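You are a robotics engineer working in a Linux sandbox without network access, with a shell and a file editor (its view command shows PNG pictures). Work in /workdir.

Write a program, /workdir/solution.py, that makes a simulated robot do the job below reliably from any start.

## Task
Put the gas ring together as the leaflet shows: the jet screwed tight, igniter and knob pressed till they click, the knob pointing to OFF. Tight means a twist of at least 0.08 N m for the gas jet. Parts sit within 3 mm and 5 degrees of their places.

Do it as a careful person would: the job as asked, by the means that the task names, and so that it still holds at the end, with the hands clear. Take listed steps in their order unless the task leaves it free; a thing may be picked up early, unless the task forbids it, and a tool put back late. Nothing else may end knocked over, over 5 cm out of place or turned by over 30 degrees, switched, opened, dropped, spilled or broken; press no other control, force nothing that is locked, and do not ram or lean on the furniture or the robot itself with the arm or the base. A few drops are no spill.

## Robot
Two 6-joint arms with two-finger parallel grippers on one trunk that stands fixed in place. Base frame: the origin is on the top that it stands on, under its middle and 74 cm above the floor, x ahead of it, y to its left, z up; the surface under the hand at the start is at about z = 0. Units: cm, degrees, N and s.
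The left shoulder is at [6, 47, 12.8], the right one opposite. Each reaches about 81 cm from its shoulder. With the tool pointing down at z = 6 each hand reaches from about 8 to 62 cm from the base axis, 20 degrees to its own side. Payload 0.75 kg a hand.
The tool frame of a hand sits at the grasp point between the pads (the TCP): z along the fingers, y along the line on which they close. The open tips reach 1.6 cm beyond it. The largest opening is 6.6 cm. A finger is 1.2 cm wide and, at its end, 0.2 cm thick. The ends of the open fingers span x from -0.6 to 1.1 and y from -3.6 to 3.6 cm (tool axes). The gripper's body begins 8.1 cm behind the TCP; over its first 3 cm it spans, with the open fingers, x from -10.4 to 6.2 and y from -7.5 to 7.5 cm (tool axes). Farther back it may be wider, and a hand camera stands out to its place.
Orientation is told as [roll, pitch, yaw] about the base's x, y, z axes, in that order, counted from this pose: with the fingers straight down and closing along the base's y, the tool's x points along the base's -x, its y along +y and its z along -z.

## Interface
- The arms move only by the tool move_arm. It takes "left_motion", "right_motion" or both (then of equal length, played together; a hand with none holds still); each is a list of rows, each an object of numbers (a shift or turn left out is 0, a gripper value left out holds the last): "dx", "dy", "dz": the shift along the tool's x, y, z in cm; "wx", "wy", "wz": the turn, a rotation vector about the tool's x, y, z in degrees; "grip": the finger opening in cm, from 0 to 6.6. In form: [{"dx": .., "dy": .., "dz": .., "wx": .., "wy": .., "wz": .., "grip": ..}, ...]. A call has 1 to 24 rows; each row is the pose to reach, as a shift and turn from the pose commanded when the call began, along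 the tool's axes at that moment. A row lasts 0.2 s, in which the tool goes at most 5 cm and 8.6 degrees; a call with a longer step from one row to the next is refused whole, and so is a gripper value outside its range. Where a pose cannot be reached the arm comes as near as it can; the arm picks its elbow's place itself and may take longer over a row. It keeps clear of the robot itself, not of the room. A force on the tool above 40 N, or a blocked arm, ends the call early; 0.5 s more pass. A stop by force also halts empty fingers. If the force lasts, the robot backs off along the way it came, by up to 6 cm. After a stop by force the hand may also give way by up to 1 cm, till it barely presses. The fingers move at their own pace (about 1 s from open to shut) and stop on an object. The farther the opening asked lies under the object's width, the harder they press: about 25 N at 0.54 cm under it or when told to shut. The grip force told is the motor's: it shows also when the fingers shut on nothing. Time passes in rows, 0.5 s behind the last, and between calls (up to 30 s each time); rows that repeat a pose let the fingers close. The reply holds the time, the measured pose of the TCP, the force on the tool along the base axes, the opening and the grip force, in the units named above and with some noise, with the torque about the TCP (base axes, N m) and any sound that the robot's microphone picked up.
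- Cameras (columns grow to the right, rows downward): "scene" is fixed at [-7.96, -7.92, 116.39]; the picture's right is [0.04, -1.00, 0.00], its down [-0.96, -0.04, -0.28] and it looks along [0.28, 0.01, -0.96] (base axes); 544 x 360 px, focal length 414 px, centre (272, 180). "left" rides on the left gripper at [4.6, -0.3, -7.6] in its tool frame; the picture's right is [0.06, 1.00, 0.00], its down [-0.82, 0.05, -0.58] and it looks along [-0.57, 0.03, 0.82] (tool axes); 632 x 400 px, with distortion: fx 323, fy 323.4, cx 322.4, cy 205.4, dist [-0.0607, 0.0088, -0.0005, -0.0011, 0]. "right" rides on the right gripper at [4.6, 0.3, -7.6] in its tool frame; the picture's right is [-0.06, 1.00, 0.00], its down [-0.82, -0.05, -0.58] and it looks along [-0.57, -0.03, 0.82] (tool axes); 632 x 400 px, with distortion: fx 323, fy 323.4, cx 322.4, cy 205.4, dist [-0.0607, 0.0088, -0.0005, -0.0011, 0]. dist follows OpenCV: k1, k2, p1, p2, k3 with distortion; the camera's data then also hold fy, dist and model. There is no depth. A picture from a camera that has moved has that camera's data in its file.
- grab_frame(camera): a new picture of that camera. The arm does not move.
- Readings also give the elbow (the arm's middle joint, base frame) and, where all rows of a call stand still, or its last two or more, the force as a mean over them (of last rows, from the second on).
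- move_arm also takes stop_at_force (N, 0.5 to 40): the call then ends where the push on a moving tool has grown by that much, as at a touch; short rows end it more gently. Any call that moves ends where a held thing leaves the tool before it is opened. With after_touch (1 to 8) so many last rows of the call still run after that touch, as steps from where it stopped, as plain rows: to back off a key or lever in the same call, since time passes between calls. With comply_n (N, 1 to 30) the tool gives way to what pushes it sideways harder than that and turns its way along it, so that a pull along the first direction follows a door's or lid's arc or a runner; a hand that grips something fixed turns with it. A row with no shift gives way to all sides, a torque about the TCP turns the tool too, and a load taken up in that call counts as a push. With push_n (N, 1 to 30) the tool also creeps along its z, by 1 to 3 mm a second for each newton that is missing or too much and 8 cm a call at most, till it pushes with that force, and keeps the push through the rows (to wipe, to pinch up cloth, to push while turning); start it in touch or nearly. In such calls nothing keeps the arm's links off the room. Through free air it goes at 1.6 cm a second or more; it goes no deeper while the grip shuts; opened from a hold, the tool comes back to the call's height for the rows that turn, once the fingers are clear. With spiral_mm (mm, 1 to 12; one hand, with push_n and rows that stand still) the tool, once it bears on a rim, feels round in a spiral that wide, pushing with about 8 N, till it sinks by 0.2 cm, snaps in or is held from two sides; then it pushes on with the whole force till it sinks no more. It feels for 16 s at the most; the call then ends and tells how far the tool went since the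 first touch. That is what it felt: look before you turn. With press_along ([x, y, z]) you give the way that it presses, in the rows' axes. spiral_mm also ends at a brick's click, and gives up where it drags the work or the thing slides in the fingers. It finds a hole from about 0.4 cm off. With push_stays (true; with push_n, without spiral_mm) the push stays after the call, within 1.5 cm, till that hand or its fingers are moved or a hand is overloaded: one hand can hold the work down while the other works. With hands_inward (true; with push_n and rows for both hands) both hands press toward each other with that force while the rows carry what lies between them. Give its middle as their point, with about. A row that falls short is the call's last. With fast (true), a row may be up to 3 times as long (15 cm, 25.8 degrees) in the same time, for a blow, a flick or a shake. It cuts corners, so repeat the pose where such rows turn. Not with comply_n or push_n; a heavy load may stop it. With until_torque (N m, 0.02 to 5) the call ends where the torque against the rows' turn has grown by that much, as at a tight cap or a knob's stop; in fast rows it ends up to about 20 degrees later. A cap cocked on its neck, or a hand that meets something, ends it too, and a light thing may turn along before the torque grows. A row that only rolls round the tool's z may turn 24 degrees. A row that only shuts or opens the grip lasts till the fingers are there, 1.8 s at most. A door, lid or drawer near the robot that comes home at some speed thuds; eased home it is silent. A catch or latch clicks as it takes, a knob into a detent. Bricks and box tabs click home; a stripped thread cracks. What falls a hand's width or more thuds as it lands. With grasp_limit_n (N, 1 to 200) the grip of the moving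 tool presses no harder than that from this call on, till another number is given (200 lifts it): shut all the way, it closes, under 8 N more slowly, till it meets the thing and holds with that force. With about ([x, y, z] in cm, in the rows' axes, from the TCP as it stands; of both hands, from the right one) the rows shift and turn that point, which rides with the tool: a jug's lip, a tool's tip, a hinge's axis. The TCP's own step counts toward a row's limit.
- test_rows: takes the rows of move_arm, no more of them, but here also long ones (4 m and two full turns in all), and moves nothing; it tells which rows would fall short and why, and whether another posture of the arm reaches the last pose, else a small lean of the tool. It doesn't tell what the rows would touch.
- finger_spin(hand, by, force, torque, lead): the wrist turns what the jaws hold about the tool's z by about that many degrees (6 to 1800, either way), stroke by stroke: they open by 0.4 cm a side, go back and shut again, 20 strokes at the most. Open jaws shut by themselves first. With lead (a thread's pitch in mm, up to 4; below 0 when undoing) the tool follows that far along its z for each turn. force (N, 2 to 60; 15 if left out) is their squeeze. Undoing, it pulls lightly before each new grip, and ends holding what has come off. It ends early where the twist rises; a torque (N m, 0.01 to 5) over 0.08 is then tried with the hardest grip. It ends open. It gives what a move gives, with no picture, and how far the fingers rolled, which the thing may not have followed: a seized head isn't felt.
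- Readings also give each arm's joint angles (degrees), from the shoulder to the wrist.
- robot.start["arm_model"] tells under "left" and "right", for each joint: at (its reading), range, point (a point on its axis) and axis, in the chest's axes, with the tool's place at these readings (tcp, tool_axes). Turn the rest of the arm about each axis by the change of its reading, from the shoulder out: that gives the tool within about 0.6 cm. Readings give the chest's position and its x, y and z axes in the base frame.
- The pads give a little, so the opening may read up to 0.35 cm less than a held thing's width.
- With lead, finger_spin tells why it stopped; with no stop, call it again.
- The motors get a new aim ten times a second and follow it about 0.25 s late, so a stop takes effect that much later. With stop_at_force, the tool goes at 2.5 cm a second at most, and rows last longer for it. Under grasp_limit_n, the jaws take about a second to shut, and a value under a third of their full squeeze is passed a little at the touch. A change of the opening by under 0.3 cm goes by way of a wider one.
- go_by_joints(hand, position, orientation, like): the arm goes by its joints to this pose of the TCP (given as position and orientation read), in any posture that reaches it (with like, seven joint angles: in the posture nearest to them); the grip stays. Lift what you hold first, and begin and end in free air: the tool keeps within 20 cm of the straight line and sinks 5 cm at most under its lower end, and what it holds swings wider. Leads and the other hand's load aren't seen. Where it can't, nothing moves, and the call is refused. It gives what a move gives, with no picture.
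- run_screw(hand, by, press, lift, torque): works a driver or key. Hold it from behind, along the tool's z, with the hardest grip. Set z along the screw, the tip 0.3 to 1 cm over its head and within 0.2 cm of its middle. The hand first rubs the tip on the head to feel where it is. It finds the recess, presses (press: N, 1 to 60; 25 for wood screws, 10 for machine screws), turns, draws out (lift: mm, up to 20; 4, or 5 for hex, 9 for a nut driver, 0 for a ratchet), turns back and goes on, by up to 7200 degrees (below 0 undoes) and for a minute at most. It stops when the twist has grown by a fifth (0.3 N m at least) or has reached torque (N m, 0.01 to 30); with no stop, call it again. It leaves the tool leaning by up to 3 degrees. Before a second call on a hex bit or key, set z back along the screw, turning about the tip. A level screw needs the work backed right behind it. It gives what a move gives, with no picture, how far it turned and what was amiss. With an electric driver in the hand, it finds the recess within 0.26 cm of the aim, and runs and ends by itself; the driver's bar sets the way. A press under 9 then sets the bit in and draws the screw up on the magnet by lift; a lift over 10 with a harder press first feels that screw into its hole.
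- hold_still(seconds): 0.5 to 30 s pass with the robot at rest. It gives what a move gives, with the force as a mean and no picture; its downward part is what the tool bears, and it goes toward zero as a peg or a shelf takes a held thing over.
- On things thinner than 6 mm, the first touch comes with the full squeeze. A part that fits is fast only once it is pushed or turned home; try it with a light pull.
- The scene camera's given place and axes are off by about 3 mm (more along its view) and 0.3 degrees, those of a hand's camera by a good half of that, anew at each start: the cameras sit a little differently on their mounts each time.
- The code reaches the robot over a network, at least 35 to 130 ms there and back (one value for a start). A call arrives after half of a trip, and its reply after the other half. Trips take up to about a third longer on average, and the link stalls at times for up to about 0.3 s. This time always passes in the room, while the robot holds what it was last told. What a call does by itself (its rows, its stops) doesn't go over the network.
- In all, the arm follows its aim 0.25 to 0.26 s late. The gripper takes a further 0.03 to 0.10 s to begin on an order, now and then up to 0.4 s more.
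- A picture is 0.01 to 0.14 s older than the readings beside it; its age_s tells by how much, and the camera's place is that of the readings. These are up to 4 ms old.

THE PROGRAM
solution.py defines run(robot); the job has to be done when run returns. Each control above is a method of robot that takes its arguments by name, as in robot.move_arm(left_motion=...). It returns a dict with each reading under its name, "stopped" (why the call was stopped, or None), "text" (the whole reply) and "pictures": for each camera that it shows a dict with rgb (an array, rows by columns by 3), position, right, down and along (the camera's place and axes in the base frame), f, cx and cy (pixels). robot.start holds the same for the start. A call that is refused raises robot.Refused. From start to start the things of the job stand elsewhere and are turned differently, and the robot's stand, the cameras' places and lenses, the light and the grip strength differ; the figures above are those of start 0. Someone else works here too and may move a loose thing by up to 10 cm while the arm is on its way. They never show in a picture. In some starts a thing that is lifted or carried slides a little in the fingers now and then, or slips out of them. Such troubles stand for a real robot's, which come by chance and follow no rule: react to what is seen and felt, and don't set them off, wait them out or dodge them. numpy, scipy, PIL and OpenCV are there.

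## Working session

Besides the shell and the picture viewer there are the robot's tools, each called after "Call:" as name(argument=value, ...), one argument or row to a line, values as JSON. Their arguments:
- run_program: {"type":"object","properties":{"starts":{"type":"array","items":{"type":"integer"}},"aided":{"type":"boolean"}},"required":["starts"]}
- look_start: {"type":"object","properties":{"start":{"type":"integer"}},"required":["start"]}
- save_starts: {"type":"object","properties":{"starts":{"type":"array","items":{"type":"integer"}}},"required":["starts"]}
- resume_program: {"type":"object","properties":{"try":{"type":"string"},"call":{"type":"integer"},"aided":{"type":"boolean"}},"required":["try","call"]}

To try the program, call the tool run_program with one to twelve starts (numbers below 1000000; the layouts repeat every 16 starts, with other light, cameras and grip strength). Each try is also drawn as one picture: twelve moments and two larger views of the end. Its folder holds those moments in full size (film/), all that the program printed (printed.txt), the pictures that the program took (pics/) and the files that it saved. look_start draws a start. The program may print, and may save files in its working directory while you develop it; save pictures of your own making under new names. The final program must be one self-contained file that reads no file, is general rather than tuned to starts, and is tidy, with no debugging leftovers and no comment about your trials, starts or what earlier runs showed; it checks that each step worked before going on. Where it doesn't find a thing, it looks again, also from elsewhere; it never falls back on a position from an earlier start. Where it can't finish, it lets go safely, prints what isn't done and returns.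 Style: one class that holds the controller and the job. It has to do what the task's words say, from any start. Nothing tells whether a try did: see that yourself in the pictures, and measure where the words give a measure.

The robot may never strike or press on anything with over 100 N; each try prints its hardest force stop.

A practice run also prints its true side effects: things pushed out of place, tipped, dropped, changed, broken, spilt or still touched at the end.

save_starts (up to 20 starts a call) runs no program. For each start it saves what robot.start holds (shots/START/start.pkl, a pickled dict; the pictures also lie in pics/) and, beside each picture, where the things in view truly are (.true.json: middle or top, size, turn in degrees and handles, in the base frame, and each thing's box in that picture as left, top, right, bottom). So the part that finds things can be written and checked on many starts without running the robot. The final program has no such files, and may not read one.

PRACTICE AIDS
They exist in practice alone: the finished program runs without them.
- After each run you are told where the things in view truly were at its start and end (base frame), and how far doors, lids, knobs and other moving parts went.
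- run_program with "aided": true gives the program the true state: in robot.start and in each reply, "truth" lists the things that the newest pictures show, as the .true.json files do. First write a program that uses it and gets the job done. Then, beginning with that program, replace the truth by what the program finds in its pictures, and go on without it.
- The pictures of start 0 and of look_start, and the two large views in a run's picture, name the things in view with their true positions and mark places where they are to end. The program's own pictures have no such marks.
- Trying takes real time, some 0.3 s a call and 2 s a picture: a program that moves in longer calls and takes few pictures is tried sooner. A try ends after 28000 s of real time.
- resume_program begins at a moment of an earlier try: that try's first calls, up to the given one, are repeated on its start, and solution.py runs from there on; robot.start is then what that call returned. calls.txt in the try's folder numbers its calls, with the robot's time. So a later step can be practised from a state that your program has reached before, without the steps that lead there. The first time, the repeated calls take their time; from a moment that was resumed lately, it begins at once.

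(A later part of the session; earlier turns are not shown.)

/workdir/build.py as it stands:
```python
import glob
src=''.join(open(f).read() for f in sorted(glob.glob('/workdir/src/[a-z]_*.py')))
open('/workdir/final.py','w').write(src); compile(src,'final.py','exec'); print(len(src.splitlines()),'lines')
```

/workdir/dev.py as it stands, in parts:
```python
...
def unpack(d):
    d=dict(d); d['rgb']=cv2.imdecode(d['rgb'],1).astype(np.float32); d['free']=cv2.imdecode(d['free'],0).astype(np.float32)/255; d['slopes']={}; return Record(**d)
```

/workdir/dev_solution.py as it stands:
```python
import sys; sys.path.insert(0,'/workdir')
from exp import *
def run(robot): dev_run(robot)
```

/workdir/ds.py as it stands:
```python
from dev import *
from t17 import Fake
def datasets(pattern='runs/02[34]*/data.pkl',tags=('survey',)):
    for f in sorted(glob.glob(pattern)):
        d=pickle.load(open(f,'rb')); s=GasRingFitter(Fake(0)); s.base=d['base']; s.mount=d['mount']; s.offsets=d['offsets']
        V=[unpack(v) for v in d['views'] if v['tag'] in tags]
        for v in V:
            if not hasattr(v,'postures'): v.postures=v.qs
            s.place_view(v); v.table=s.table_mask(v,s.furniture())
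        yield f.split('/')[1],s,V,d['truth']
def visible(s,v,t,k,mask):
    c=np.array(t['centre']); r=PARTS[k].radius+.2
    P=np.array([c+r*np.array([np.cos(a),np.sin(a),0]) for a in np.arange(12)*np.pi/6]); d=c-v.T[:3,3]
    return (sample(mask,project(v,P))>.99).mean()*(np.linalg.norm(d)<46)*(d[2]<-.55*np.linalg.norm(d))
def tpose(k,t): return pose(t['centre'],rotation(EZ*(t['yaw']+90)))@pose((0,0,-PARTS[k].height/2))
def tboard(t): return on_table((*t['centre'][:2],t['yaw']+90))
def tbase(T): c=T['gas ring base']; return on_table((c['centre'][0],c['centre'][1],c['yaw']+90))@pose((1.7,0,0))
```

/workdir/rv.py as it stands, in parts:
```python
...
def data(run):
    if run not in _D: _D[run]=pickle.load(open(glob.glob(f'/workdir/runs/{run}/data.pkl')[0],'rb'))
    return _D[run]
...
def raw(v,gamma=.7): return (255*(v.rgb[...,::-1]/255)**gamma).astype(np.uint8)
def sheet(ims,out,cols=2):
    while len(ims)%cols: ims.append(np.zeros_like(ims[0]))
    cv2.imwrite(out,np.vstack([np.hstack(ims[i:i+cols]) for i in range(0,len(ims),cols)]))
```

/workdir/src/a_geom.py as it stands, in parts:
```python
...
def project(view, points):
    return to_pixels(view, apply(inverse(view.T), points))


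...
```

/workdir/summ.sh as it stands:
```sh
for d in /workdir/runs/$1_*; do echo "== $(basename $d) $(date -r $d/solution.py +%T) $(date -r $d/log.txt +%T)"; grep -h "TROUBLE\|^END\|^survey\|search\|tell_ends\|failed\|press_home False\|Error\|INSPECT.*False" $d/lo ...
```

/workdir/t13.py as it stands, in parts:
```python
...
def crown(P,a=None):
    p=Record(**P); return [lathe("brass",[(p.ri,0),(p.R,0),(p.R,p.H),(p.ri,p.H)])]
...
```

Call:
run_program(
  starts=[1008,1009,1010,1011,1012,1013,1014,1015],
)

```text
start 1008: the program ran to its end; ended at 639 s after 461 calls; force stops 0; side effects: none; picture: runs/053_start1008/film.png
truly, at the start (base frame, cm): gas ring base middle [35.0, -6.0, 3.8], turned -90.0 degrees; drip bowl middle [45.4, -42.7, 1.9], turned -170.0 degrees; burner body middle [17.5, -25.4, 1.7], turned -57.0 degrees; flame crown middle [22.4, -43.5, 1.7], turned -23.0 degrees; burner cover middle [25.0, -54.6, 0.9], turned -160.0 degrees; pan support middle [41.1, 32.6, 2.9], turned 155.0 degrees; control knob middle [15.4, 32.8, 1.2], turned 121.0 degrees; blue board middle [34.4, 25.1, 1.0], turned -95.0 degrees; blue board middle [33.6, -38.7, 0.5], turned -84.0 degrees; leaflet middle [61.6, -3.4, 13.3], turned -92.0 degrees
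truly, at the end (base frame, cm): gas ring base middle [35.0, -6.1, 3.8], turned -90.0 degrees; drip bowl middle [36.7, -6.1, 5.5], turned -89.0 degrees; burner cover middle [36.7, -6.1, 8.8], turned -41.0 degrees; pan support middle [36.6, -6.1, 8.4], turned 179.0 degrees; control knob middle [24.2, -6.1, 7.4], turned -90.0 degrees; blue board middle [33.5, -38.6, 0.5], turned -84.0 degrees; blue board middle [34.4, 25.1, 1.0], turned -95.0 degrees
The gas ring is put together.

start 1009: the program ran to its end; ended at 688 s after 450 calls; force stops 0; side effects: none; picture: runs/053_start1009/film.png
truly, at the start (base frame, cm): gas ring base middle [30.0, -6.0, 3.8], turned -90.0 degrees; drip bowl middle [38.6, -44.0, 1.9], turned -91.0 degrees; burner body middle [13.1, -23.7, 2.7], turned 81.0 degrees; flame crown middle [30.2, -57.3, 0.7], turned 99.0 degrees; burner cover middle [9.8, -12.6, 0.7], turned -115.0 degrees; pan support middle [35.8, 24.3, 3.4], turned -103.0 degrees; gas jet middle [15.5, 16.0, 0.9], turned -64.0 degrees; control knob middle [18.3, 40.8, 1.8], turned 49.0 degrees; blue board middle [31.7, 26.2, 1.0], turned -103.0 degrees; leaflet middle [56.8, -3.6, 13.3], turned -89.0 degrees; blue board middle [28.4, -33.5, 0.5], turned -84.0 degrees
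truly, at the end (base frame, cm): gas ring base middle [30.0, -6.0, 3.8], turned -90.0 degrees; drip bowl middle [31.7, -6.0, 5.5], turned -89.0 degrees; burner body middle [31.7, -6.0, 6.3], turned 51.0 degrees; flame crown middle [31.7, -5.9, 8.1], turned 177.0 degrees; burner cover middle [31.6, -6.0, 8.8], turned -10.0 degrees; pan support middle [31.8, -6.1, 8.4], turned -90.0 degrees; igniter middle [28.0, -6.0, 6.4], turned -67.0 degrees; control knob middle [19.2, -6.0, 7.4], turned -90.0 degrees; blue board middle [28.4, -33.5, 0.5], turned -84.0 degrees; blue board middle [31.7, 26.2, 1.0], turned -103.0 degrees; leaflet middle [56.8, -3.6, 13.3], turned -89.0 degrees
The gas ring is put together.

start 1010: the program ran to its end; ended at 623 s after 443 calls; force stops 0; side effects: none; picture: runs/053_start1010/film.png
truly, at the start (base frame, cm): gas ring base middle [35.0, 4.0, 3.8], turned -90.0 degrees; drip bowl middle [48.7, -36.3, 1.9], turned 149.0 degrees; burner body middle [28.7, -31.5, 2.7], turned -65.0 degrees; flame crown middle [19.1, -21.1, 1.3], turned 148.0 degrees; burner cover middle [22.0, -40.8, 0.7], turned -102.0 degrees; pan support middle [34.4, 39.1, 3.4], turned 126.0 degrees; igniter middle [30.8, 19.3, 1.7], turned -6.0 degrees; control knob middle [17.4, 13.1, 1.2], turned 66.0 degrees; leaflet middle [60.5, 4.0, 13.3], turned -90.0 degrees; blue board middle [37.1, -28.2, 0.5], turned -72.0 degrees; blue board middle [33.9, 34.4, 1.0], turned -106.0 degrees
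truly, at the end (base frame, cm): gas ring base middle [35.0, 4.0, 3.8], turned -90.0 degrees; drip bowl middle [36.7, 4.1, 5.5], turned -89.0 degrees; burner body middle [36.7, 4.1, 6.3], turned -35.0 degrees; flame crown middle [36.6, 4.1, 8.1], turned 57.0 degrees; burner cover middle [36.7, 4.1, 8.8], turned -177.0 degrees; pan support middle [36.7, 4.0, 8.4], turned 90.0 degrees; igniter middle [33.0, 4.0, 6.4], turned 40.0 degrees; control knob middle [24.2, 4.0, 7.4], turned -89.0 degrees; blue board middle [33.9, 34.4, 1.0], turned -106.0 degrees; blue board middle [37.1, -28.2, 0.5], turned -72.0 degrees
The gas ring is put together.

start 1011: the program ran to its end; ended at 742 s after 490 calls; force stops 0; side effects: none; picture: runs/053_start1011/film.png
truly, at the start (base frame, cm): gas ring base middle [35.0, -1.5, 3.8], turned -92.0 degrees; drip bowl middle [36.2, -46.3, 1.9], turned -69.0 degrees; burner body middle [19.6, -31.7, 2.7], turned 152.0 degrees; flame crown middle [13.6, -11.1, 0.7], turned 133.0 degrees; burner cover middle [21.6, -46.4, 1.7], turned 101.0 degrees; pan support middle [37.1, 28.9, 3.4], turned -95.0 degrees; gas jet middle [29.0, 46.2, 0.9], turned -150.0 degrees; igniter middle [45.4, 13.6, 0.5], turned -12.0 degrees; control knob middle [20.9, 14.8, 1.2], turned -98.0 degrees; blue board middle [32.7, 30.2, 1.0], turned -95.0 degrees; leaflet middle [60.5, -1.0, 13.3], turned -90.0 degrees; blue board middle [34.2, -34.8, 0.5], turned -82.0 degrees
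truly, at the end (base frame, cm): gas ring base middle [34.9, -1.6, 3.8], turned -92.0 degrees; drip bowl middle [36.6, -1.6, 5.5], turned -93.0 degrees; burner cover middle [36.6, -1.6, 8.8], turned -7.0 degrees; pan support middle [36.7, -1.7, 8.4], turned 178.0 degrees; control knob middle [24.1, -1.2, 7.4], turned -91.0 degrees; blue board middle [34.2, -34.8, 0.5], turned -82.0 degrees; blue board middle [32.7, 30.2, 1.0], turned -95.0 degrees
The gas ring is put together.

start 1012: the program ran to its end; ended at 610 s after 421 calls; force stops 0; side effects: none; picture: runs/053_start1012/film.png
truly, at the start (base frame, cm): gas ring base middle [35.0, -6.0, 3.8], turned -90.0 degrees; drip bowl middle [49.2, -40.5, 1.9], turned -78.0 degrees; burner body middle [15.2, -12.4, 1.7], turned 177.0 degrees; flame crown middle [18.5, -24.0, 1.2], turned 72.0 degrees; burner cover middle [16.2, -34.9, 0.7], turned 121.0 degrees; pan support middle [44.3, 29.9, 2.9], turned 90.0 degrees; control knob middle [39.2, 15.3, 2.2], turned 59.0 degrees; blue board middle [36.3, 27.2, 1.0], turned -100.0 degrees; blue board middle [35.9, -35.4, 0.5], turned -77.0 degrees; leaflet middle [61.3, -6.1, 13.3], turned -90.0 degrees
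truly, at the end (base frame, cm): gas ring base middle [35.0, -6.0, 3.8], turned -90.0 degrees; drip bowl middle [36.6, -6.1, 5.5], turned -91.0 degrees; burner cover middle [36.6, -6.0, 8.8], turned 121.0 degrees; pan support middle [36.7, -6.0, 8.4], turned 90.0 degrees; igniter middle [33.0, -6.0, 6.4], turned -10.0 degrees; control knob middle [24.2, -6.0, 7.4], turned -90.0 degrees; blue board middle [35.9, -35.4, 0.5], turned -77.0 degrees; blue board middle [36.3, 27.2, 1.0], turned -100.0 degrees
The gas ring is put together.

start 1013: the program ran to its end; ended at 629 s after 450 calls; force stops 0; side effects: none; picture: runs/053_start1013/film.png
truly, at the start (base frame, cm): gas ring base middle [34.3, 4.7, 3.8], turned -90.0 degrees; drip bowl middle [35.3, -45.7, 1.6], turned -69.0 degrees; burner body middle [49.5, -28.4, 2.7], turned -111.0 degrees; flame crown middle [20.6, -31.9, 1.3], turned -132.0 degrees; burner cover middle [20.2, -24.2, 1.7], turned -1.0 degrees; pan support middle [34.4, 33.8, 3.4], turned 71.0 degrees; gas jet middle [33.5, 53.9, 0.9], turned 71.0 degrees; control knob middle [46.2, 46.2, 2.2], turned 75.0 degrees; blue board middle [38.5, 36.9, 1.0], turned -114.0 degrees; blue board middle [37.3, -28.9, 0.5], turned -66.0 degrees; leaflet middle [60.7, 4.5, 13.3], turned -88.0 degrees
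truly, at the end (base frame, cm): gas ring base middle [34.2, 4.8, 3.8], turned -90.0 degrees; drip bowl middle [35.9, 4.8, 5.5], turned -91.0 degrees; burner body middle [35.9, 4.8, 6.3], turned -80.0 degrees; flame crown middle [36.0, 4.8, 8.1], turned 62.0 degrees; burner cover middle [36.0, 4.8, 8.8], turned 74.0 degrees; pan support middle [35.8, 4.7, 8.4], turned 0.0 degrees; igniter middle [32.2, 4.8, 6.4], turned -87.0 degrees; control knob middle [23.4, 4.8, 7.4], turned -90.0 degrees; blue board middle [38.5, 36.9, 1.0], turned -114.0 degrees; blue board middle [37.3, -28.9, 0.5], turned -66.0 degrees
The gas ring is put together.

start 1014: the program ran to its end; ended at 653 s after 435 calls; force stops 0; side effects: none; picture: runs/053_start1014/film.png
truly, at the start (base frame, cm): gas ring base middle [34.3, -6.2, 3.8], turned -88.0 degrees; drip bowl middle [47.9, -41.6, 1.9], turned -37.0 degrees; burner body middle [31.7, -29.6, 2.7], turned 101.0 degrees; flame crown middle [20.2, -41.6, 1.5], turned -74.0 degrees; burner cover middle [19.2, -34.1, 1.7], turned -26.0 degrees; pan support middle [39.9, 29.0, 3.4], turned -25.0 degrees; gas jet middle [16.4, 4.3, 0.9], turned 135.0 degrees; igniter middle [33.5, 10.8, 1.7], turned 58.0 degrees; control knob middle [14.5, 27.5, 1.2], turned -27.0 degrees; blue board middle [35.7, -39.8, 0.5], turned -77.0 degrees; blue board middle [33.5, 25.6, 1.0], turned -103.0 degrees; leaflet middle [61.3, -5.7, 13.3], turned -88.0 degrees
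truly, at the end (base frame, cm): gas ring base middle [34.3, -6.2, 3.8], turned -88.0 degrees; drip bowl middle [36.1, -6.2, 5.5], turned -90.0 degrees; flame crown middle [35.9, -6.2, 8.1], turned 35.0 degrees; burner cover middle [35.8, -6.3, 8.8], turned -9.0 degrees; pan support middle [36.0, -6.2, 8.4], turned 1.0 degrees; control knob middle [23.5, -6.5, 7.4], turned -88.0 degrees; blue board middle [35.7, -39.8, 0.5], turned -77.0 degrees; blue board middle [33.5, 25.6, 1.0], turned -103.0 degrees
The gas ring is put together.

start 1015: the program ran to its end; ended at 591 s after 420 calls; force stops 0; side effects: none; picture: runs/053_start1015/film.png
truly, at the start (base frame, cm): gas ring base middle [30.0, 4.0, 3.8], turned -90.0 degrees; drip bowl middle [33.9, -20.7, 1.9], turned 25.0 degrees; burner body middle [24.1, -42.5, 2.2], turned -92.0 degrees; flame crown middle [37.3, -35.5, 1.7], turned 64.0 degrees; burner cover middle [10.3, -9.3, 0.7], turned 4.0 degrees; pan support middle [32.5, 28.1, 3.4], turned -18.0 degrees; gas jet middle [12.6, 32.9, 0.9], turned -87.0 degrees; control knob middle [24.8, 48.8, 1.9], turned -33.0 degrees; blue board middle [31.5, 33.5, 1.0], turned -102.0 degrees; leaflet middle [55.5, 4.0, 13.3], turned -90.0 degrees; blue board middle [31.5, -25.5, 0.5], turned -78.0 degrees
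truly, at the end (base frame, cm): gas ring base middle [30.0, 4.0, 3.8], turned -90.0 degrees; drip bowl middle [31.7, 4.1, 5.5], turned -90.0 degrees; burner body middle [31.7, 4.0, 6.3], turned 34.0 degrees; flame crown middle [31.8, 4.1, 8.1], turned 123.0 degrees; burner cover middle [31.8, 4.1, 8.8], turned -26.0 degrees; pan support middle [31.8, 4.0, 8.4], turned -90.0 degrees; igniter middle [28.0, 4.0, 6.4], turned 84.0 degrees; control knob middle [19.2, 4.0, 7.4], turned -92.0 degrees; blue board middle [31.5, 33.5, 1.0], turned -102.0 degrees; blue board middle [31.5, -25.5, 0.5], turned -78.0 degrees; leaflet middle [55.5, 4.0, 13.3], turned -90.0 degrees
The gas ring is put together.
```

```bash
cd /workdir; ls runs/053_start1008 runs/053_start1008/film; head -c 600 runs/053_start1008/printed.txt
```

```text
runs/053_start1008:
calls.txt
film
film.png
pics
printed.txt
solution.py

runs/053_start1008/film:
00_0s.png
01_19s.png
02_45s.png
03_79s.png
04_105s.png
05_161s.png
06_206s.png
07_260s.png
08_322s.png
09_424s.png
10_527s.png
11_639s.png
The gas ring is put together.
```

View /workdir/runs/053_start1008/film.png

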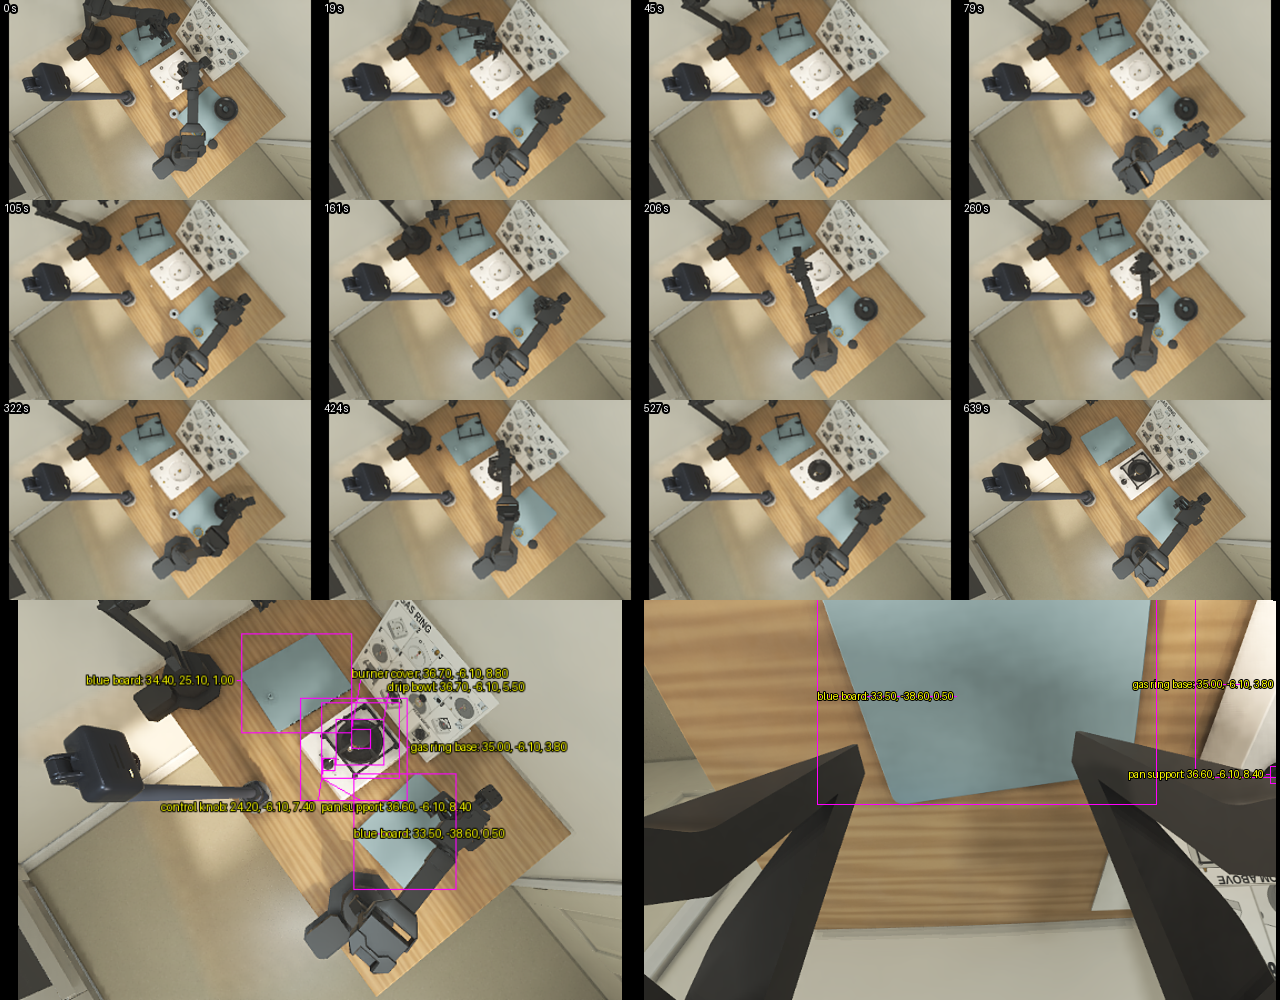

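```bash
cd /workdir; for d in runs/03[2-9]_* runs/04[3489]_* runs/05[02]_*; do [ -f $d/log.txt ] || continue; awk -v d=$(basename $d) '/slipped out/{sub(/.*#[0-9]+ the /,""); sub(/ slipped.*/,""); p=$0; next} p&&/^located/{print d": "p" -> "substr($0,1,110); p=""}' $d/log.txt; done; ls -d runs/03[2-9]_* runs/04[3489]_* runs/05[02]_* | wc -l; grep -h "TROUBLE" runs/04[3489]_*/log.txt runs/05[02]_*/log.txt | sed 's/.*#[0-9]* //' | cut -c1-70 | sort | uniq -c | sort -rn | head -30
```

```text
032_start7: pan support -> located pan support #442 [32.88 28.72 1.03] err[-0.12 0.21 -0.13] T0/0 y0
032_start7: control knob -> located control knob #485 [25.30 18.24 0.07] err[-0.03 0.31 0.02] T2/0 y0
033_start5: flame crown -> located flame crown #301 [29.39 -10.65 0.11] err[0.19 0.45 0.02] T1/180
034_start14: flame crown -> located flame crown #286 [23.55 -32.26 1.02] err[0.35 0.14 -0.07] T0/0
034_start15: burner cover -> located burner cover #335 [32.36 -6.17 0.01] err[0.06 0.23 0.01] T0/0
034_start15: pan support -> located pan support #400 [40.71 30.59 0.52] err[0.06 0.21 -0.14] T3/3 y-0
034_start25: burner cover -> located burner cover #343 [31.26 -44.77 0.98] err[-0.54 -0.27 -0.02] T0/0
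039_start48: burner cover -> located burner cover #349 [27.50 -54.64 0.13] 
039_start51: flame crown -> located flame crown #385 [13.93 -9.74 -0.11] 
043_start215: pan support -> located pan support #415 [31.82 4.11 6.17] 
044_start222: control knob -> located control knob #478 [23.67 29.71 1.57] 
048_start224: pan support -> located pan support #409 [41.61 32.42 0.74] 
048_start224: control knob -> located control knob #475 [23.38 10.90 0.13] 
048_start225: drip bowl -> located drip bowl #174 [38.30 -44.19 0.86] 
048_start225: drip bowl -> located drip bowl #186 [38.04 -44.07 0.85] 
048_start225: drip bowl -> located drip bowl #211 [37.42 -40.02 0.86] 
049_start240: gas jet -> located gas jet #97 [22.84 42.87 0.96] 
049_start240: flame crown -> located flame crown #325 [20.94 -43.11 0.96] 
049_start240: pan support -> located pan support #399 [41.55 31.32 0.80] 
049_start255: burner cover -> located burner cover #352 [17.43 -35.81 -0.04] 
050_start256: burner body -> located burner body #293 [18.21 -25.34 -0.07] 
050_start256: burner body -> located burner body #311 [17.89 -25.35 -0.08] 
050_start257: burner cover -> located burner cover #363 [26.55 -7.08 7.30] 
050_start258: burner cover -> located burner cover #317 [21.97 -40.61 0.16] 
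050_start258: burner cover -> located burner cover #340 [36.20 3.83 8.14] 
050_start259: drip bowl -> located drip bowl #209 [27.44 -38.81 1.04] 
050_start259: burner body -> located burner body #338 [28.86 -17.86 -0.08] 
050_start260: burner cover -> located burner cover #339 [16.58 -34.57 0.01] 
050_start261: burner cover -> located burner cover #345 [20.14 -24.32 1.09] 
050_start261: burner cover -> located burner cover #364 [14.58 -30.38 0.09] 
052_start265: burner body -> located burner body #274 [24.58 -26.65 0.91] 
052_start265: burner cover -> located burner cover #401 [31.77 -32.20 1.01] 
052_start265: control knob -> located control knob #496 [24.77 22.88 1.03] 
052_start270: drip bowl -> located drip bowl #192 [49.04 -40.73 1.05] 
79
     12 the gas jet cannot be gripped where it lies
     10 the left arm was stopped on its way
      8 the igniter cannot be gripped where it lies
      8 the burner cover slipped out of the fingers
      5 the drip bowl slipped out of the fingers
      4 the burner body slipped out of the fingers
      3 the pan support slipped out of the fingers
      3 the left hand met something
      3 the igniter does not show where it was put
      3 the control knob slipped out of the fingers
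      3 the base does not show
      2 the right hand met something on its way down
      2 the left arm does not reach
      2 the igniter was not found
      2 the igniter is not where it was
      2 the gas jet was not found
      2 the gas jet cannot be set down as it is held
      2 the fingers did not close on the igniter
      2 the burner cover does not show between the fingers
      2 the burner body does not show between the fingers
      2     if time.time()-s.t0>s.LIMIT or s.ntrouble>s.TROUBLES or os.path.ex
      1 the right arm was stopped on its way
      1 the left hand met something on its way down
      1 the gas jet slipped out of the fingers
      1 the gas jet is not where it was
      1 the gas jet does not go into its seat
      1 the flame crown slipped out of the fingers
      1 the flame crown does not show where it was put
      1 the control knob does not go into its seat
      1 the burner cover is not where it was
```

```bash
cd /workdir; cat > t97.py <<'E'
from rv import *
d=data('033_start5'); ims=[]
for p in d['views']:
    if 'flame crown' in p['tag'] and 270<p['call']<335:
        v=unpack(p); t=p['truth'].get('flame crown')
        uv=project(v,[t['centre']])[0]; dist=np.linalg.norm(v.T[:3,3]-t['centre']); r=int(4.2*323/dist)
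        M=np.array([[150/r,0,150-uv[0]*150/r],[0,150/r,150-uv[1]*150/r]])
        im=cv2.warpAffine(raw(v),M,(300,300),flags=cv2.INTER_CUBIC); cv2.putText(im,'%d t%d'%(p['call'],t['tilt']),(5,18),0,.6,(0,0,255),2); ims.append(im)
print(len(ims)); sheet(ims[:15],'v/crown.png',5)
E
python t97.py
```

```text
16
```

View /workdir/v/crown.png

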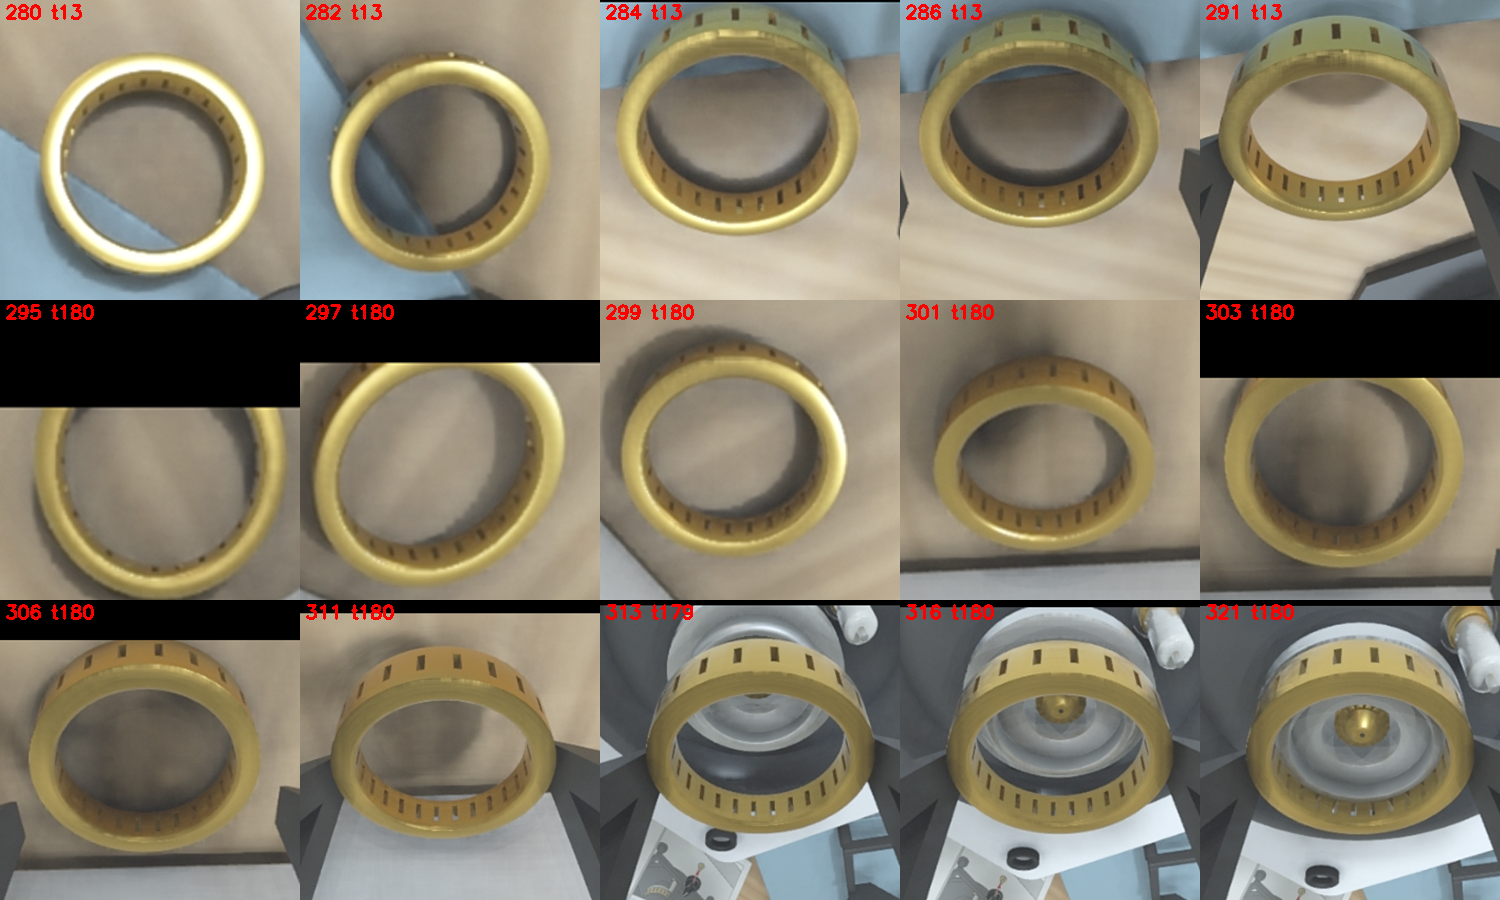

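```bash
cd /workdir; cp dev_solution.py solution.py
```

```text
(no output)
```

Call:
run_program(
  starts=[272,273,274,275,277,279,285,287],
)

```text
start 272: the program ran to its end; ended at 669 s after 462 calls; force stops 0; side effects: none; picture: runs/054_start272/film.png
truly, at the start (base frame, cm): gas ring base middle [35.0, -6.0, 3.8], turned -90.0 degrees; drip bowl middle [45.4, -42.7, 1.9], turned -170.0 degrees; burner body middle [17.5, -25.4, 1.7], turned -57.0 degrees; flame crown middle [22.4, -43.5, 1.7], turned -23.0 degrees; burner cover middle [25.0, -54.6, 0.9], turned -160.0 degrees; pan support middle [41.1, 32.6, 2.9], turned 155.0 degrees; control knob middle [15.4, 32.8, 1.2], turned 121.0 degrees; blue board middle [34.4, 25.1, 1.0], turned -95.0 degrees; leaflet middle [61.6, -3.4, 13.3], turned -92.0 degrees; blue board middle [33.6, -38.7, 0.5], turned -84.0 degrees
truly, at the end (base frame, cm): gas ring base middle [35.0, -6.1, 3.8], turned -90.0 degrees; drip bowl middle [36.8, -6.1, 5.5], turned -87.0 degrees; flame crown middle [36.8, -6.1, 8.1], turned -8.0 degrees; burner cover middle [36.7, -6.0, 8.8], turned -40.0 degrees; pan support middle [36.6, -6.1, 8.4], turned 90.0 degrees; control knob middle [24.2, -6.0, 7.4], turned -90.0 degrees; blue board middle [33.5, -38.6, 0.5], turned -84.0 degrees; blue board middle [34.4, 25.1, 1.0], turned -95.0 degrees
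The gas ring is put together.

start 273: the program ran to its end; ended at 864 s after 585 calls; force stops 0; side effects: none; picture: runs/054_start273/film.png
truly, at the start (base frame, cm): gas ring base middle [30.0, -6.0, 3.8], turned -90.0 degrees; drip bowl middle [38.6, -44.0, 1.9], turned -91.0 degrees; burner body middle [13.1, -23.7, 2.7], turned 81.0 degrees; flame crown middle [30.2, -57.3, 0.7], turned 99.0 degrees; burner cover middle [9.8, -12.6, 0.7], turned -115.0 degrees; pan support middle [35.8, 24.3, 3.4], turned -103.0 degrees; gas jet middle [15.5, 16.0, 0.9], turned -64.0 degrees; control knob middle [18.3, 40.8, 1.8], turned 49.0 degrees; blue board middle [31.7, 26.2, 1.0], turned -103.0 degrees; blue board middle [28.4, -33.5, 0.5], turned -84.0 degrees; leaflet middle [56.8, -3.6, 13.3], turned -89.0 degrees
truly, at the end (base frame, cm): gas ring base middle [30.0, -6.0, 3.8], turned -90.0 degrees; drip bowl middle [31.6, -6.0, 5.5], turned -89.0 degrees; burner body middle [31.7, -6.0, 6.3], turned 52.0 degrees; flame crown middle [31.8, -6.1, 8.1], turned 120.0 degrees; burner cover middle [31.8, -6.0, 8.8], turned -55.0 degrees; pan support middle [31.7, -5.9, 8.4], turned -90.0 degrees; igniter middle [28.0, -6.0, 6.4], turned -42.0 degrees; control knob middle [19.2, -6.0, 7.4], turned -90.0 degrees; blue board middle [28.4, -33.5, 0.5], turned -84.0 degrees; blue board middle [31.7, 26.2, 1.0], turned -103.0 degrees; leaflet middle [56.8, -3.6, 13.3], turned -89.0 degrees
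The gas ring is put together.

start 274: the program ran to its end; ended at 679 s after 467 calls; force stops 0; side effects: none; picture: runs/054_start274/film.png
truly, at the start (base frame, cm): gas ring base middle [35.0, 4.0, 3.8], turned -90.0 degrees; drip bowl middle [48.7, -36.3, 1.9], turned 149.0 degrees; burner body middle [28.7, -31.5, 2.7], turned -65.0 degrees; flame crown middle [19.1, -21.1, 1.3], turned 148.0 degrees; burner cover middle [22.0, -40.8, 0.7], turned -102.0 degrees; pan support middle [34.4, 39.1, 3.4], turned 126.0 degrees; gas jet middle [15.7, 24.0, 0.9], turned -134.0 degrees; igniter middle [30.8, 19.3, 1.7], turned -6.0 degrees; control knob middle [17.4, 13.1, 1.2], turned 66.0 degrees; blue board middle [37.1, -28.2, 0.5], turned -72.0 degrees; leaflet middle [60.5, 4.0, 13.3], turned -90.0 degrees; blue board middle [33.9, 34.4, 1.0], turned -106.0 degrees
truly, at the end (base frame, cm): gas ring base middle [35.0, 4.0, 3.8], turned -90.0 degrees; drip bowl middle [36.8, 4.0, 5.5], turned -90.0 degrees; burner body middle [36.7, 3.9, 6.3], turned -20.0 degrees; flame crown middle [36.7, 3.9, 8.1], turned 51.0 degrees; burner cover middle [36.6, 3.9, 8.8], turned 127.0 degrees; pan support middle [36.8, 3.9, 8.4], turned 90.0 degrees; igniter middle [33.0, 4.0, 6.4], turned 68.0 degrees; control knob middle [24.2, 4.0, 7.4], turned -90.0 degrees; blue board middle [33.9, 34.4, 1.0], turned -106.0 degrees; blue board middle [37.1, -28.2, 0.5], turned -72.0 degrees
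The gas ring is put together.

start 275: the program ran to its end; ended at 814 s after 566 calls; force stops 0; side effects: none; picture: runs/054_start275/film.png
truly, at the start (base frame, cm): gas ring base middle [35.0, -1.5, 3.8], turned -92.0 degrees; drip bowl middle [36.2, -46.3, 1.9], turned -69.0 degrees; burner body middle [19.6, -31.7, 2.7], turned 152.0 degrees; flame crown middle [13.6, -11.1, 0.7], turned 133.0 degrees; burner cover middle [21.6, -46.4, 1.7], turned 101.0 degrees; pan support middle [37.1, 28.9, 3.4], turned -95.0 degrees; gas jet middle [29.0, 46.2, 0.9], turned -150.0 degrees; igniter middle [45.4, 13.6, 0.5], turned -12.0 degrees; control knob middle [20.9, 14.8, 1.2], turned -98.0 degrees; blue board middle [34.2, -34.8, 0.5], turned -82.0 degrees; blue board middle [32.7, 30.2, 1.0], turned -95.0 degrees; leaflet middle [60.5, -1.0, 13.3], turned -90.0 degrees
truly, at the end (base frame, cm): gas ring base middle [35.0, -1.5, 3.8], turned -92.0 degrees; drip bowl middle [36.7, -1.6, 5.5], turned -94.0 degrees; burner body middle [36.7, -1.6, 6.3], turned 150.0 degrees; flame crown middle [36.6, -1.6, 8.1], turned 114.0 degrees; burner cover middle [36.6, -1.6, 8.8], turned -67.0 degrees; pan support middle [36.6, -1.5, 8.4], turned -92.0 degrees; igniter middle [33.0, -1.4, 6.4], turned 120.0 degrees; control knob middle [24.2, -1.2, 7.4], turned -92.0 degrees; blue board middle [34.2, -34.8, 0.5], turned -82.0 degrees; blue board middle [32.7, 30.2, 1.0], turned -95.0 degrees
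The gas ring is put together.

start 277: the program ran to its end; ended at 617 s after 456 calls; force stops 0; side effects: none; picture: runs/054_start277/film.png
truly, at the start (base frame, cm): gas ring base middle [34.3, 4.7, 3.8], turned -90.0 degrees; drip bowl middle [35.3, -45.7, 1.6], turned -69.0 degrees; burner body middle [49.5, -28.4, 2.7], turned -111.0 degrees; flame crown middle [20.6, -31.9, 1.3], turned -132.0 degrees; burner cover middle [20.2, -24.2, 1.7], turned -1.0 degrees; pan support middle [34.4, 33.8, 3.4], turned 71.0 degrees; gas jet middle [33.5, 53.9, 0.9], turned 71.0 degrees; control knob middle [46.2, 46.2, 2.2], turned 75.0 degrees; blue board middle [38.5, 36.9, 1.0], turned -114.0 degrees; blue board middle [37.3, -28.9, 0.5], turned -66.0 degrees; leaflet middle [60.7, 4.5, 13.3], turned -88.0 degrees
truly, at the end (base frame, cm): gas ring base middle [34.2, 4.8, 3.8], turned -90.0 degrees; drip bowl middle [36.0, 4.8, 5.5], turned -91.0 degrees; burner body middle [36.0, 4.8, 6.3], turned -81.0 degrees; flame crown middle [35.9, 4.8, 8.1], turned 62.0 degrees; burner cover middle [35.9, 4.7, 8.8], turned 118.0 degrees; pan support middle [36.0, 4.8, 8.4], turned 90.0 degrees; igniter middle [32.2, 4.8, 6.4], turned -103.0 degrees; control knob middle [23.4, 4.8, 7.4], turned -91.0 degrees; blue board middle [38.5, 36.9, 1.0], turned -114.0 degrees; blue board middle [37.3, -28.9, 0.5], turned -66.0 degrees
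The gas ring is put together.

start 279: the program ran to its end; ended at 662 s after 445 calls; force stops 0; side effects: none; picture: runs/054_start279/film.png
truly, at the start (base frame, cm): gas ring base middle [30.0, 4.0, 3.8], turned -90.0 degrees; drip bowl middle [33.9, -20.7, 1.9], turned 25.0 degrees; flame crown middle [37.3, -35.5, 1.7], turned 64.0 degrees; burner cover middle [10.3, -9.3, 0.7], turned 4.0 degrees; pan support middle [32.5, 28.1, 3.4], turned -18.0 degrees; gas jet middle [12.6, 32.9, 0.9], turned -87.0 degrees; control knob middle [24.8, 48.8, 1.9], turned -33.0 degrees; leaflet middle [55.5, 4.0, 13.3], turned -90.0 degrees; blue board middle [31.5, 33.5, 1.0], turned -102.0 degrees; blue board middle [31.5, -25.5, 0.5], turned -78.0 degrees
truly, at the end (base frame, cm): gas ring base middle [30.0, 4.0, 3.8], turned -90.0 degrees; drip bowl middle [31.7, 4.1, 5.5], turned -90.0 degrees; burner body middle [31.7, 4.0, 6.3], turned 38.0 degrees; flame crown middle [31.7, 4.1, 8.1], turned 92.0 degrees; burner cover middle [31.7, 4.1, 8.8], turned -9.0 degrees; pan support middle [31.7, 4.0, 8.4], turned -90.0 degrees; igniter middle [28.0, 4.0, 6.4], turned 63.0 degrees; control knob middle [19.2, 4.0, 7.4], turned -90.0 degrees; blue board middle [31.5, 33.3, 1.0], turned -102.0 degrees; blue board middle [31.5, -25.5, 0.5], turned -78.0 degrees; leaflet middle [55.5, 4.0, 13.3], turned -90.0 degrees
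The gas ring is put together.

start 285: the program ran to its end; ended at 631 s after 444 calls; force stops 0; side effects: none; picture: runs/054_start285/film.png
truly, at the start (base frame, cm): gas ring base middle [35.0, 9.0, 3.8], turned -90.0 degrees; drip bowl middle [45.2, -24.7, 1.9], turned -160.0 degrees; burner body middle [16.4, -21.5, 1.7], turned -100.0 degrees; flame crown middle [30.9, -32.6, 1.7], turned 114.0 degrees; burner cover middle [20.8, -7.4, 0.7], turned 176.0 degrees; pan support middle [40.9, 40.0, 3.4], turned -105.0 degrees; gas jet middle [15.6, 35.2, 0.9], turned 129.0 degrees; igniter middle [38.5, 26.2, 1.7], turned 139.0 degrees; control knob middle [22.4, 38.7, 2.2], turned -28.0 degrees; blue board middle [36.5, -20.5, 0.5], turned -78.0 degrees; blue board middle [36.8, 42.1, 1.0], turned -105.0 degrees; leaflet middle [60.5, 9.0, 13.3], turned -90.0 degrees
truly, at the end (base frame, cm): gas ring base middle [35.0, 9.1, 3.8], turned -90.0 degrees; drip bowl middle [36.7, 9.1, 5.5], turned -91.0 degrees; burner body middle [36.7, 9.0, 6.3], turned 47.0 degrees; flame crown middle [36.7, 9.1, 8.1], turned -26.0 degrees; burner cover middle [36.7, 9.1, 8.8], turned 130.0 degrees; pan support middle [36.6, 9.0, 8.4], turned -180.0 degrees; igniter middle [33.0, 9.1, 6.4], turned 156.0 degrees; control knob middle [24.2, 9.0, 7.4], turned -90.0 degrees; blue board middle [36.8, 42.1, 1.0], turned -105.0 degrees; blue board middle [36.5, -20.5, 0.5], turned -78.0 degrees; leaflet middle [60.5, 9.0, 13.3], turned -90.0 degrees
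The gas ring is put together.

start 287: the program ran to its end; ended at 623 s after 468 calls; force stops 0; side effects: none; picture: runs/054_start287/film.png
truly, at the start (base frame, cm): gas ring base middle [33.8, 8.3, 3.8], turned -91.0 degrees; drip bowl middle [51.5, -28.3, 1.9], turned -38.0 degrees; burner body middle [17.8, -17.0, 1.7], turned -7.0 degrees; flame crown middle [29.8, -10.8, 1.7], turned 118.0 degrees; burner cover middle [24.6, -36.2, 1.7], turned -127.0 degrees; pan support middle [38.5, 36.2, 3.4], turned -99.0 degrees; gas jet middle [21.5, 28.6, 1.9], turned 129.0 degrees; igniter middle [22.9, 54.4, 0.5], turned 171.0 degrees; control knob middle [15.7, 27.2, 1.2], turned 167.0 degrees; blue board middle [36.6, -22.2, 0.5], turned -81.0 degrees; blue board middle [34.2, 37.9, 1.0], turned -99.0 degrees; leaflet middle [61.2, 9.7, 13.3], turned -88.0 degrees
truly, at the end (base frame, cm): gas ring base middle [33.8, 8.3, 3.8], turned -91.0 degrees; drip bowl middle [35.4, 8.2, 5.5], turned -92.0 degrees; burner body middle [35.5, 8.3, 6.3], turned 145.0 degrees; flame crown middle [35.4, 8.2, 8.1], turned 146.0 degrees; burner cover middle [35.4, 8.2, 8.8], turned 82.0 degrees; pan support middle [35.6, 8.3, 8.4], turned -1.0 degrees; igniter middle [31.8, 8.4, 6.4], turned 55.0 degrees; control knob middle [23.0, 8.4, 7.4], turned -90.0 degrees; blue board middle [34.2, 37.9, 1.0], turned -99.0 degrees; blue board middle [36.6, -22.2, 0.5], turned -81.0 degrees; leaflet middle [61.2, 9.7, 13.3], turned -88.0 degrees
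The gas ring is put together.
```

```bash
cd /workdir; bash summ.sh 054; grep -c "pop" runs/054_*/log.txt
```

```text
== 054_start272 06:26:13 06:45:50
survey: wall-base 63.5 boards 2 missing []
  tell_ends [0.13 0.99 0.03] [0.12 0.99 0.01] #85
INSPECT gas jet #109 q0.73 SEEN [-12.08 4.99 0.52] y-119.9 t2.5  False
  press_home False #230 F[0.90 1.90 -0.70] w3.89
END t=669 real=1176 calls 462 cpu=88 mem=301 8
78:t=151 198:t=347 251:t=403 286:t=440 321:t=482 356:t=522 387:t=559 423:t=601 
288F 288F 288F 245T 3T 5T 15F 15F g21
== 054_start273 06:26:13 06:49:35
survey: wall-base 63.8 boards 2 missing []
INSPECT drip bowl #181 q0.49 SEEN [-0.21 -0.15 -0.03] y2.5 t1.2  False
!! TROUBLE in try_part #301 the flame crown slipped out of the fingers
  examine failed flame crown #306 2 [36.63 -16.23 6.26] 
  search flame crown #306-314 [37.26 -30.01 1.09] 
  shut_on failed #445 F[1.10 -1.20 0.00] w3.17
!! TROUBLE in try_part #445 the fingers did not close on the control knob
  shut_on failed #466 F[0.40 -0.90 0.10] w3.22
!! TROUBLE in try_part #466 the fingers did not close on the control knob
  shut_on failed #487 F[-0.30 0.40 0.70] w3.24
!! TROUBLE in try_part #487 the fingers did not close on the control knob
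  shut_on failed #510 F[-0.10 0.10 0.00] w3.21
!! TROUBLE in try_part #510 the fingers did not close on the control knob
!! TROUBLE in try_part #516 the left arm was stopped on its way
INSPECT control knob #551 q0.78 SEEN [0.49 -4.85 -0.21] y-50.7 t0.9  False
END t=864 real=1401 calls 585 cpu=130 mem=250 8
59:t=96 143:t=253 185:t=298 243:t=364 282:t=417 351:t=493 388:t=529 424:t=570 
288F 288F 288F 230T 3T 2T 15F 15F g33
== 054_start274 06:26:29 06:45:43
survey: wall-base 63.7 boards 2 missing []
!! TROUBLE in try_part #339 the burner cover slipped out of the fingers
END t=679 real=1153 calls 467 cpu=73 mem=289 8
64:t=117 150:t=266 199:t=330 228:t=370 274:t=426 321:t=479 380:t=561 413:t=606 
287F 288F 288F 223T 3T 4T 15F 15F g33
== 054_start275 06:26:13 06:49:37
survey: wall-base 65.2 boards 2 missing []
  tell_ends [-0.88 -0.47 -0.02] [-0.88 -0.48 -0.05] #107
INSPECT gas jet #107 q0.60 SEEN [-12.55 4.85 0.46] y113.7 t91.7  False
  shut_on failed #157 F[0.10 0.70 0.20] w3.42
!! TROUBLE in try_part #157 the fingers did not close on the gas jet
INSPECT gas jet #162 q0.09 SEEN [0.01 -0.24 0.27] y0.0 t0.0  False
!! TROUBLE in inspect #162 the gas jet does not show where it was put
  examine failed gas jet #162 2 [36.73 -1.54 5.89] 
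  tell_ends [0.08 -1.00 0.05] [0.09 -1.00 -0.02] #169
INSPECT gas jet #169 q0.85 SEEN [-0.26 4.88 -0.95] y-82.9 t87.6  False
!! TROUBLE in try_part #263 the gas jet does not show where it was put
INSPECT igniter #333 q0.65 SEEN [-8.32 4.11 0.26] y131.9 t91.1  False
END t=814 real=1403 calls 566 cpu=117 mem=295 8
75:t=141 263:t=442 302:t=488 363:t=578 399:t=620 446:t=665 480:t=710 518:t=756 
288F 288F 288F 288F 264T 10T 6T 15F 15F g20
== 054_start277 06:26:13 06:44:06
survey: wall-base 62.9 boards 2 missing []
INSPECT burner cover #338 q0.40 SEEN [-0.01 0.07 0.18] y75.1 t4.9  False
INSPECT burner cover #343 q0.58 SEEN [0.02 0.10 0.15] y75.1 t7.8  False
INSPECT burner cover #343 q0.59 SEEN [0.02 0.10 0.13] y75.1 t7.0  False
END t=616 real=1072 calls 456 cpu=75 mem=286 8
61:t=97 146:t=245 189:t=297 225:t=338 261:t=387 307:t=438 379:t=530 410:t=561 
288F 288F 288F 231T 14T 14T 15F 15F g25
== 054_start279 06:26:30 06:47:51
survey: wall-base 63.4 boards 2 missing []
INSPECT drip bowl #193 q0.51 SEEN [-0.21 0.16 0.05] y2.8 t0.9  False
!! TROUBLE in try_part #280 the flame crown slipped out of the fingers
  examine failed flame crown #285 2 [31.06 -5.16 6.13] 
  press_home False #360 F[-1.80 -3.00 -0.10] w5.89
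END t=662 real=1281 calls 445 cpu=84 mem=292 8
67:t=126 152:t=274 197:t=330 231:t=375 262:t=417 324:t=488 375:t=557 407:t=609 
288F 288F 287F 249T 3T 4T 15F 15F g33
== 054_start285 06:26:30 06:45:46
survey: wall-base 63.3 boards 2 missing []
INSPECT drip bowl #198 q0.55 SEEN [0.09 0.29 -0.04] y2.0 t0.9  False
!! TROUBLE in try_part #284 the flame crown slipped out of the fingers
  examine failed flame crown #289 2 [33.61 -18.99 1.00] 
  press_home False #351 F[1.00 -0.70 -1.20] w5.90
END t=631 real=1155 calls 444 cpu=76 mem=285 8
68:t=123 162:t=277 203:t=330 228:t=356 270:t=403 320:t=470 371:t=544 399:t=576 
288F 288F 288F 229T 2T 1T 15F 15F g29
== 054_start287 06:26:29 06:43:58
survey: wall-base 64.1 boards 2 missing []
INSPECT burner cover #371 q0.56 SEEN [-0.07 -0.22 0.09] y-150.2 t0.3  False
!! TROUBLE in try_part #393 the pan support slipped out of the fingers
  examine failed pan support #398 2 [34.93 26.56 3.90] 
END t=622 real=1049 calls 468 cpu=72 mem=290 8
64:t=105 165:t=254 215:t=314 248:t=372 291:t=423 329:t=466 377:t=521 426:t=575 
288F 288F 288F 221T 1T 2T 15F 15F g33
runs/054_start272/log.txt:0
runs/054_start273/log.txt:0
runs/054_start274/log.txt:0
runs/054_start275/log.txt:0
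runs/054_start277/log.txt:0
runs/054_start279/log.txt:0
runs/054_start285/log.txt:0
runs/054_start287/log.txt:0
```

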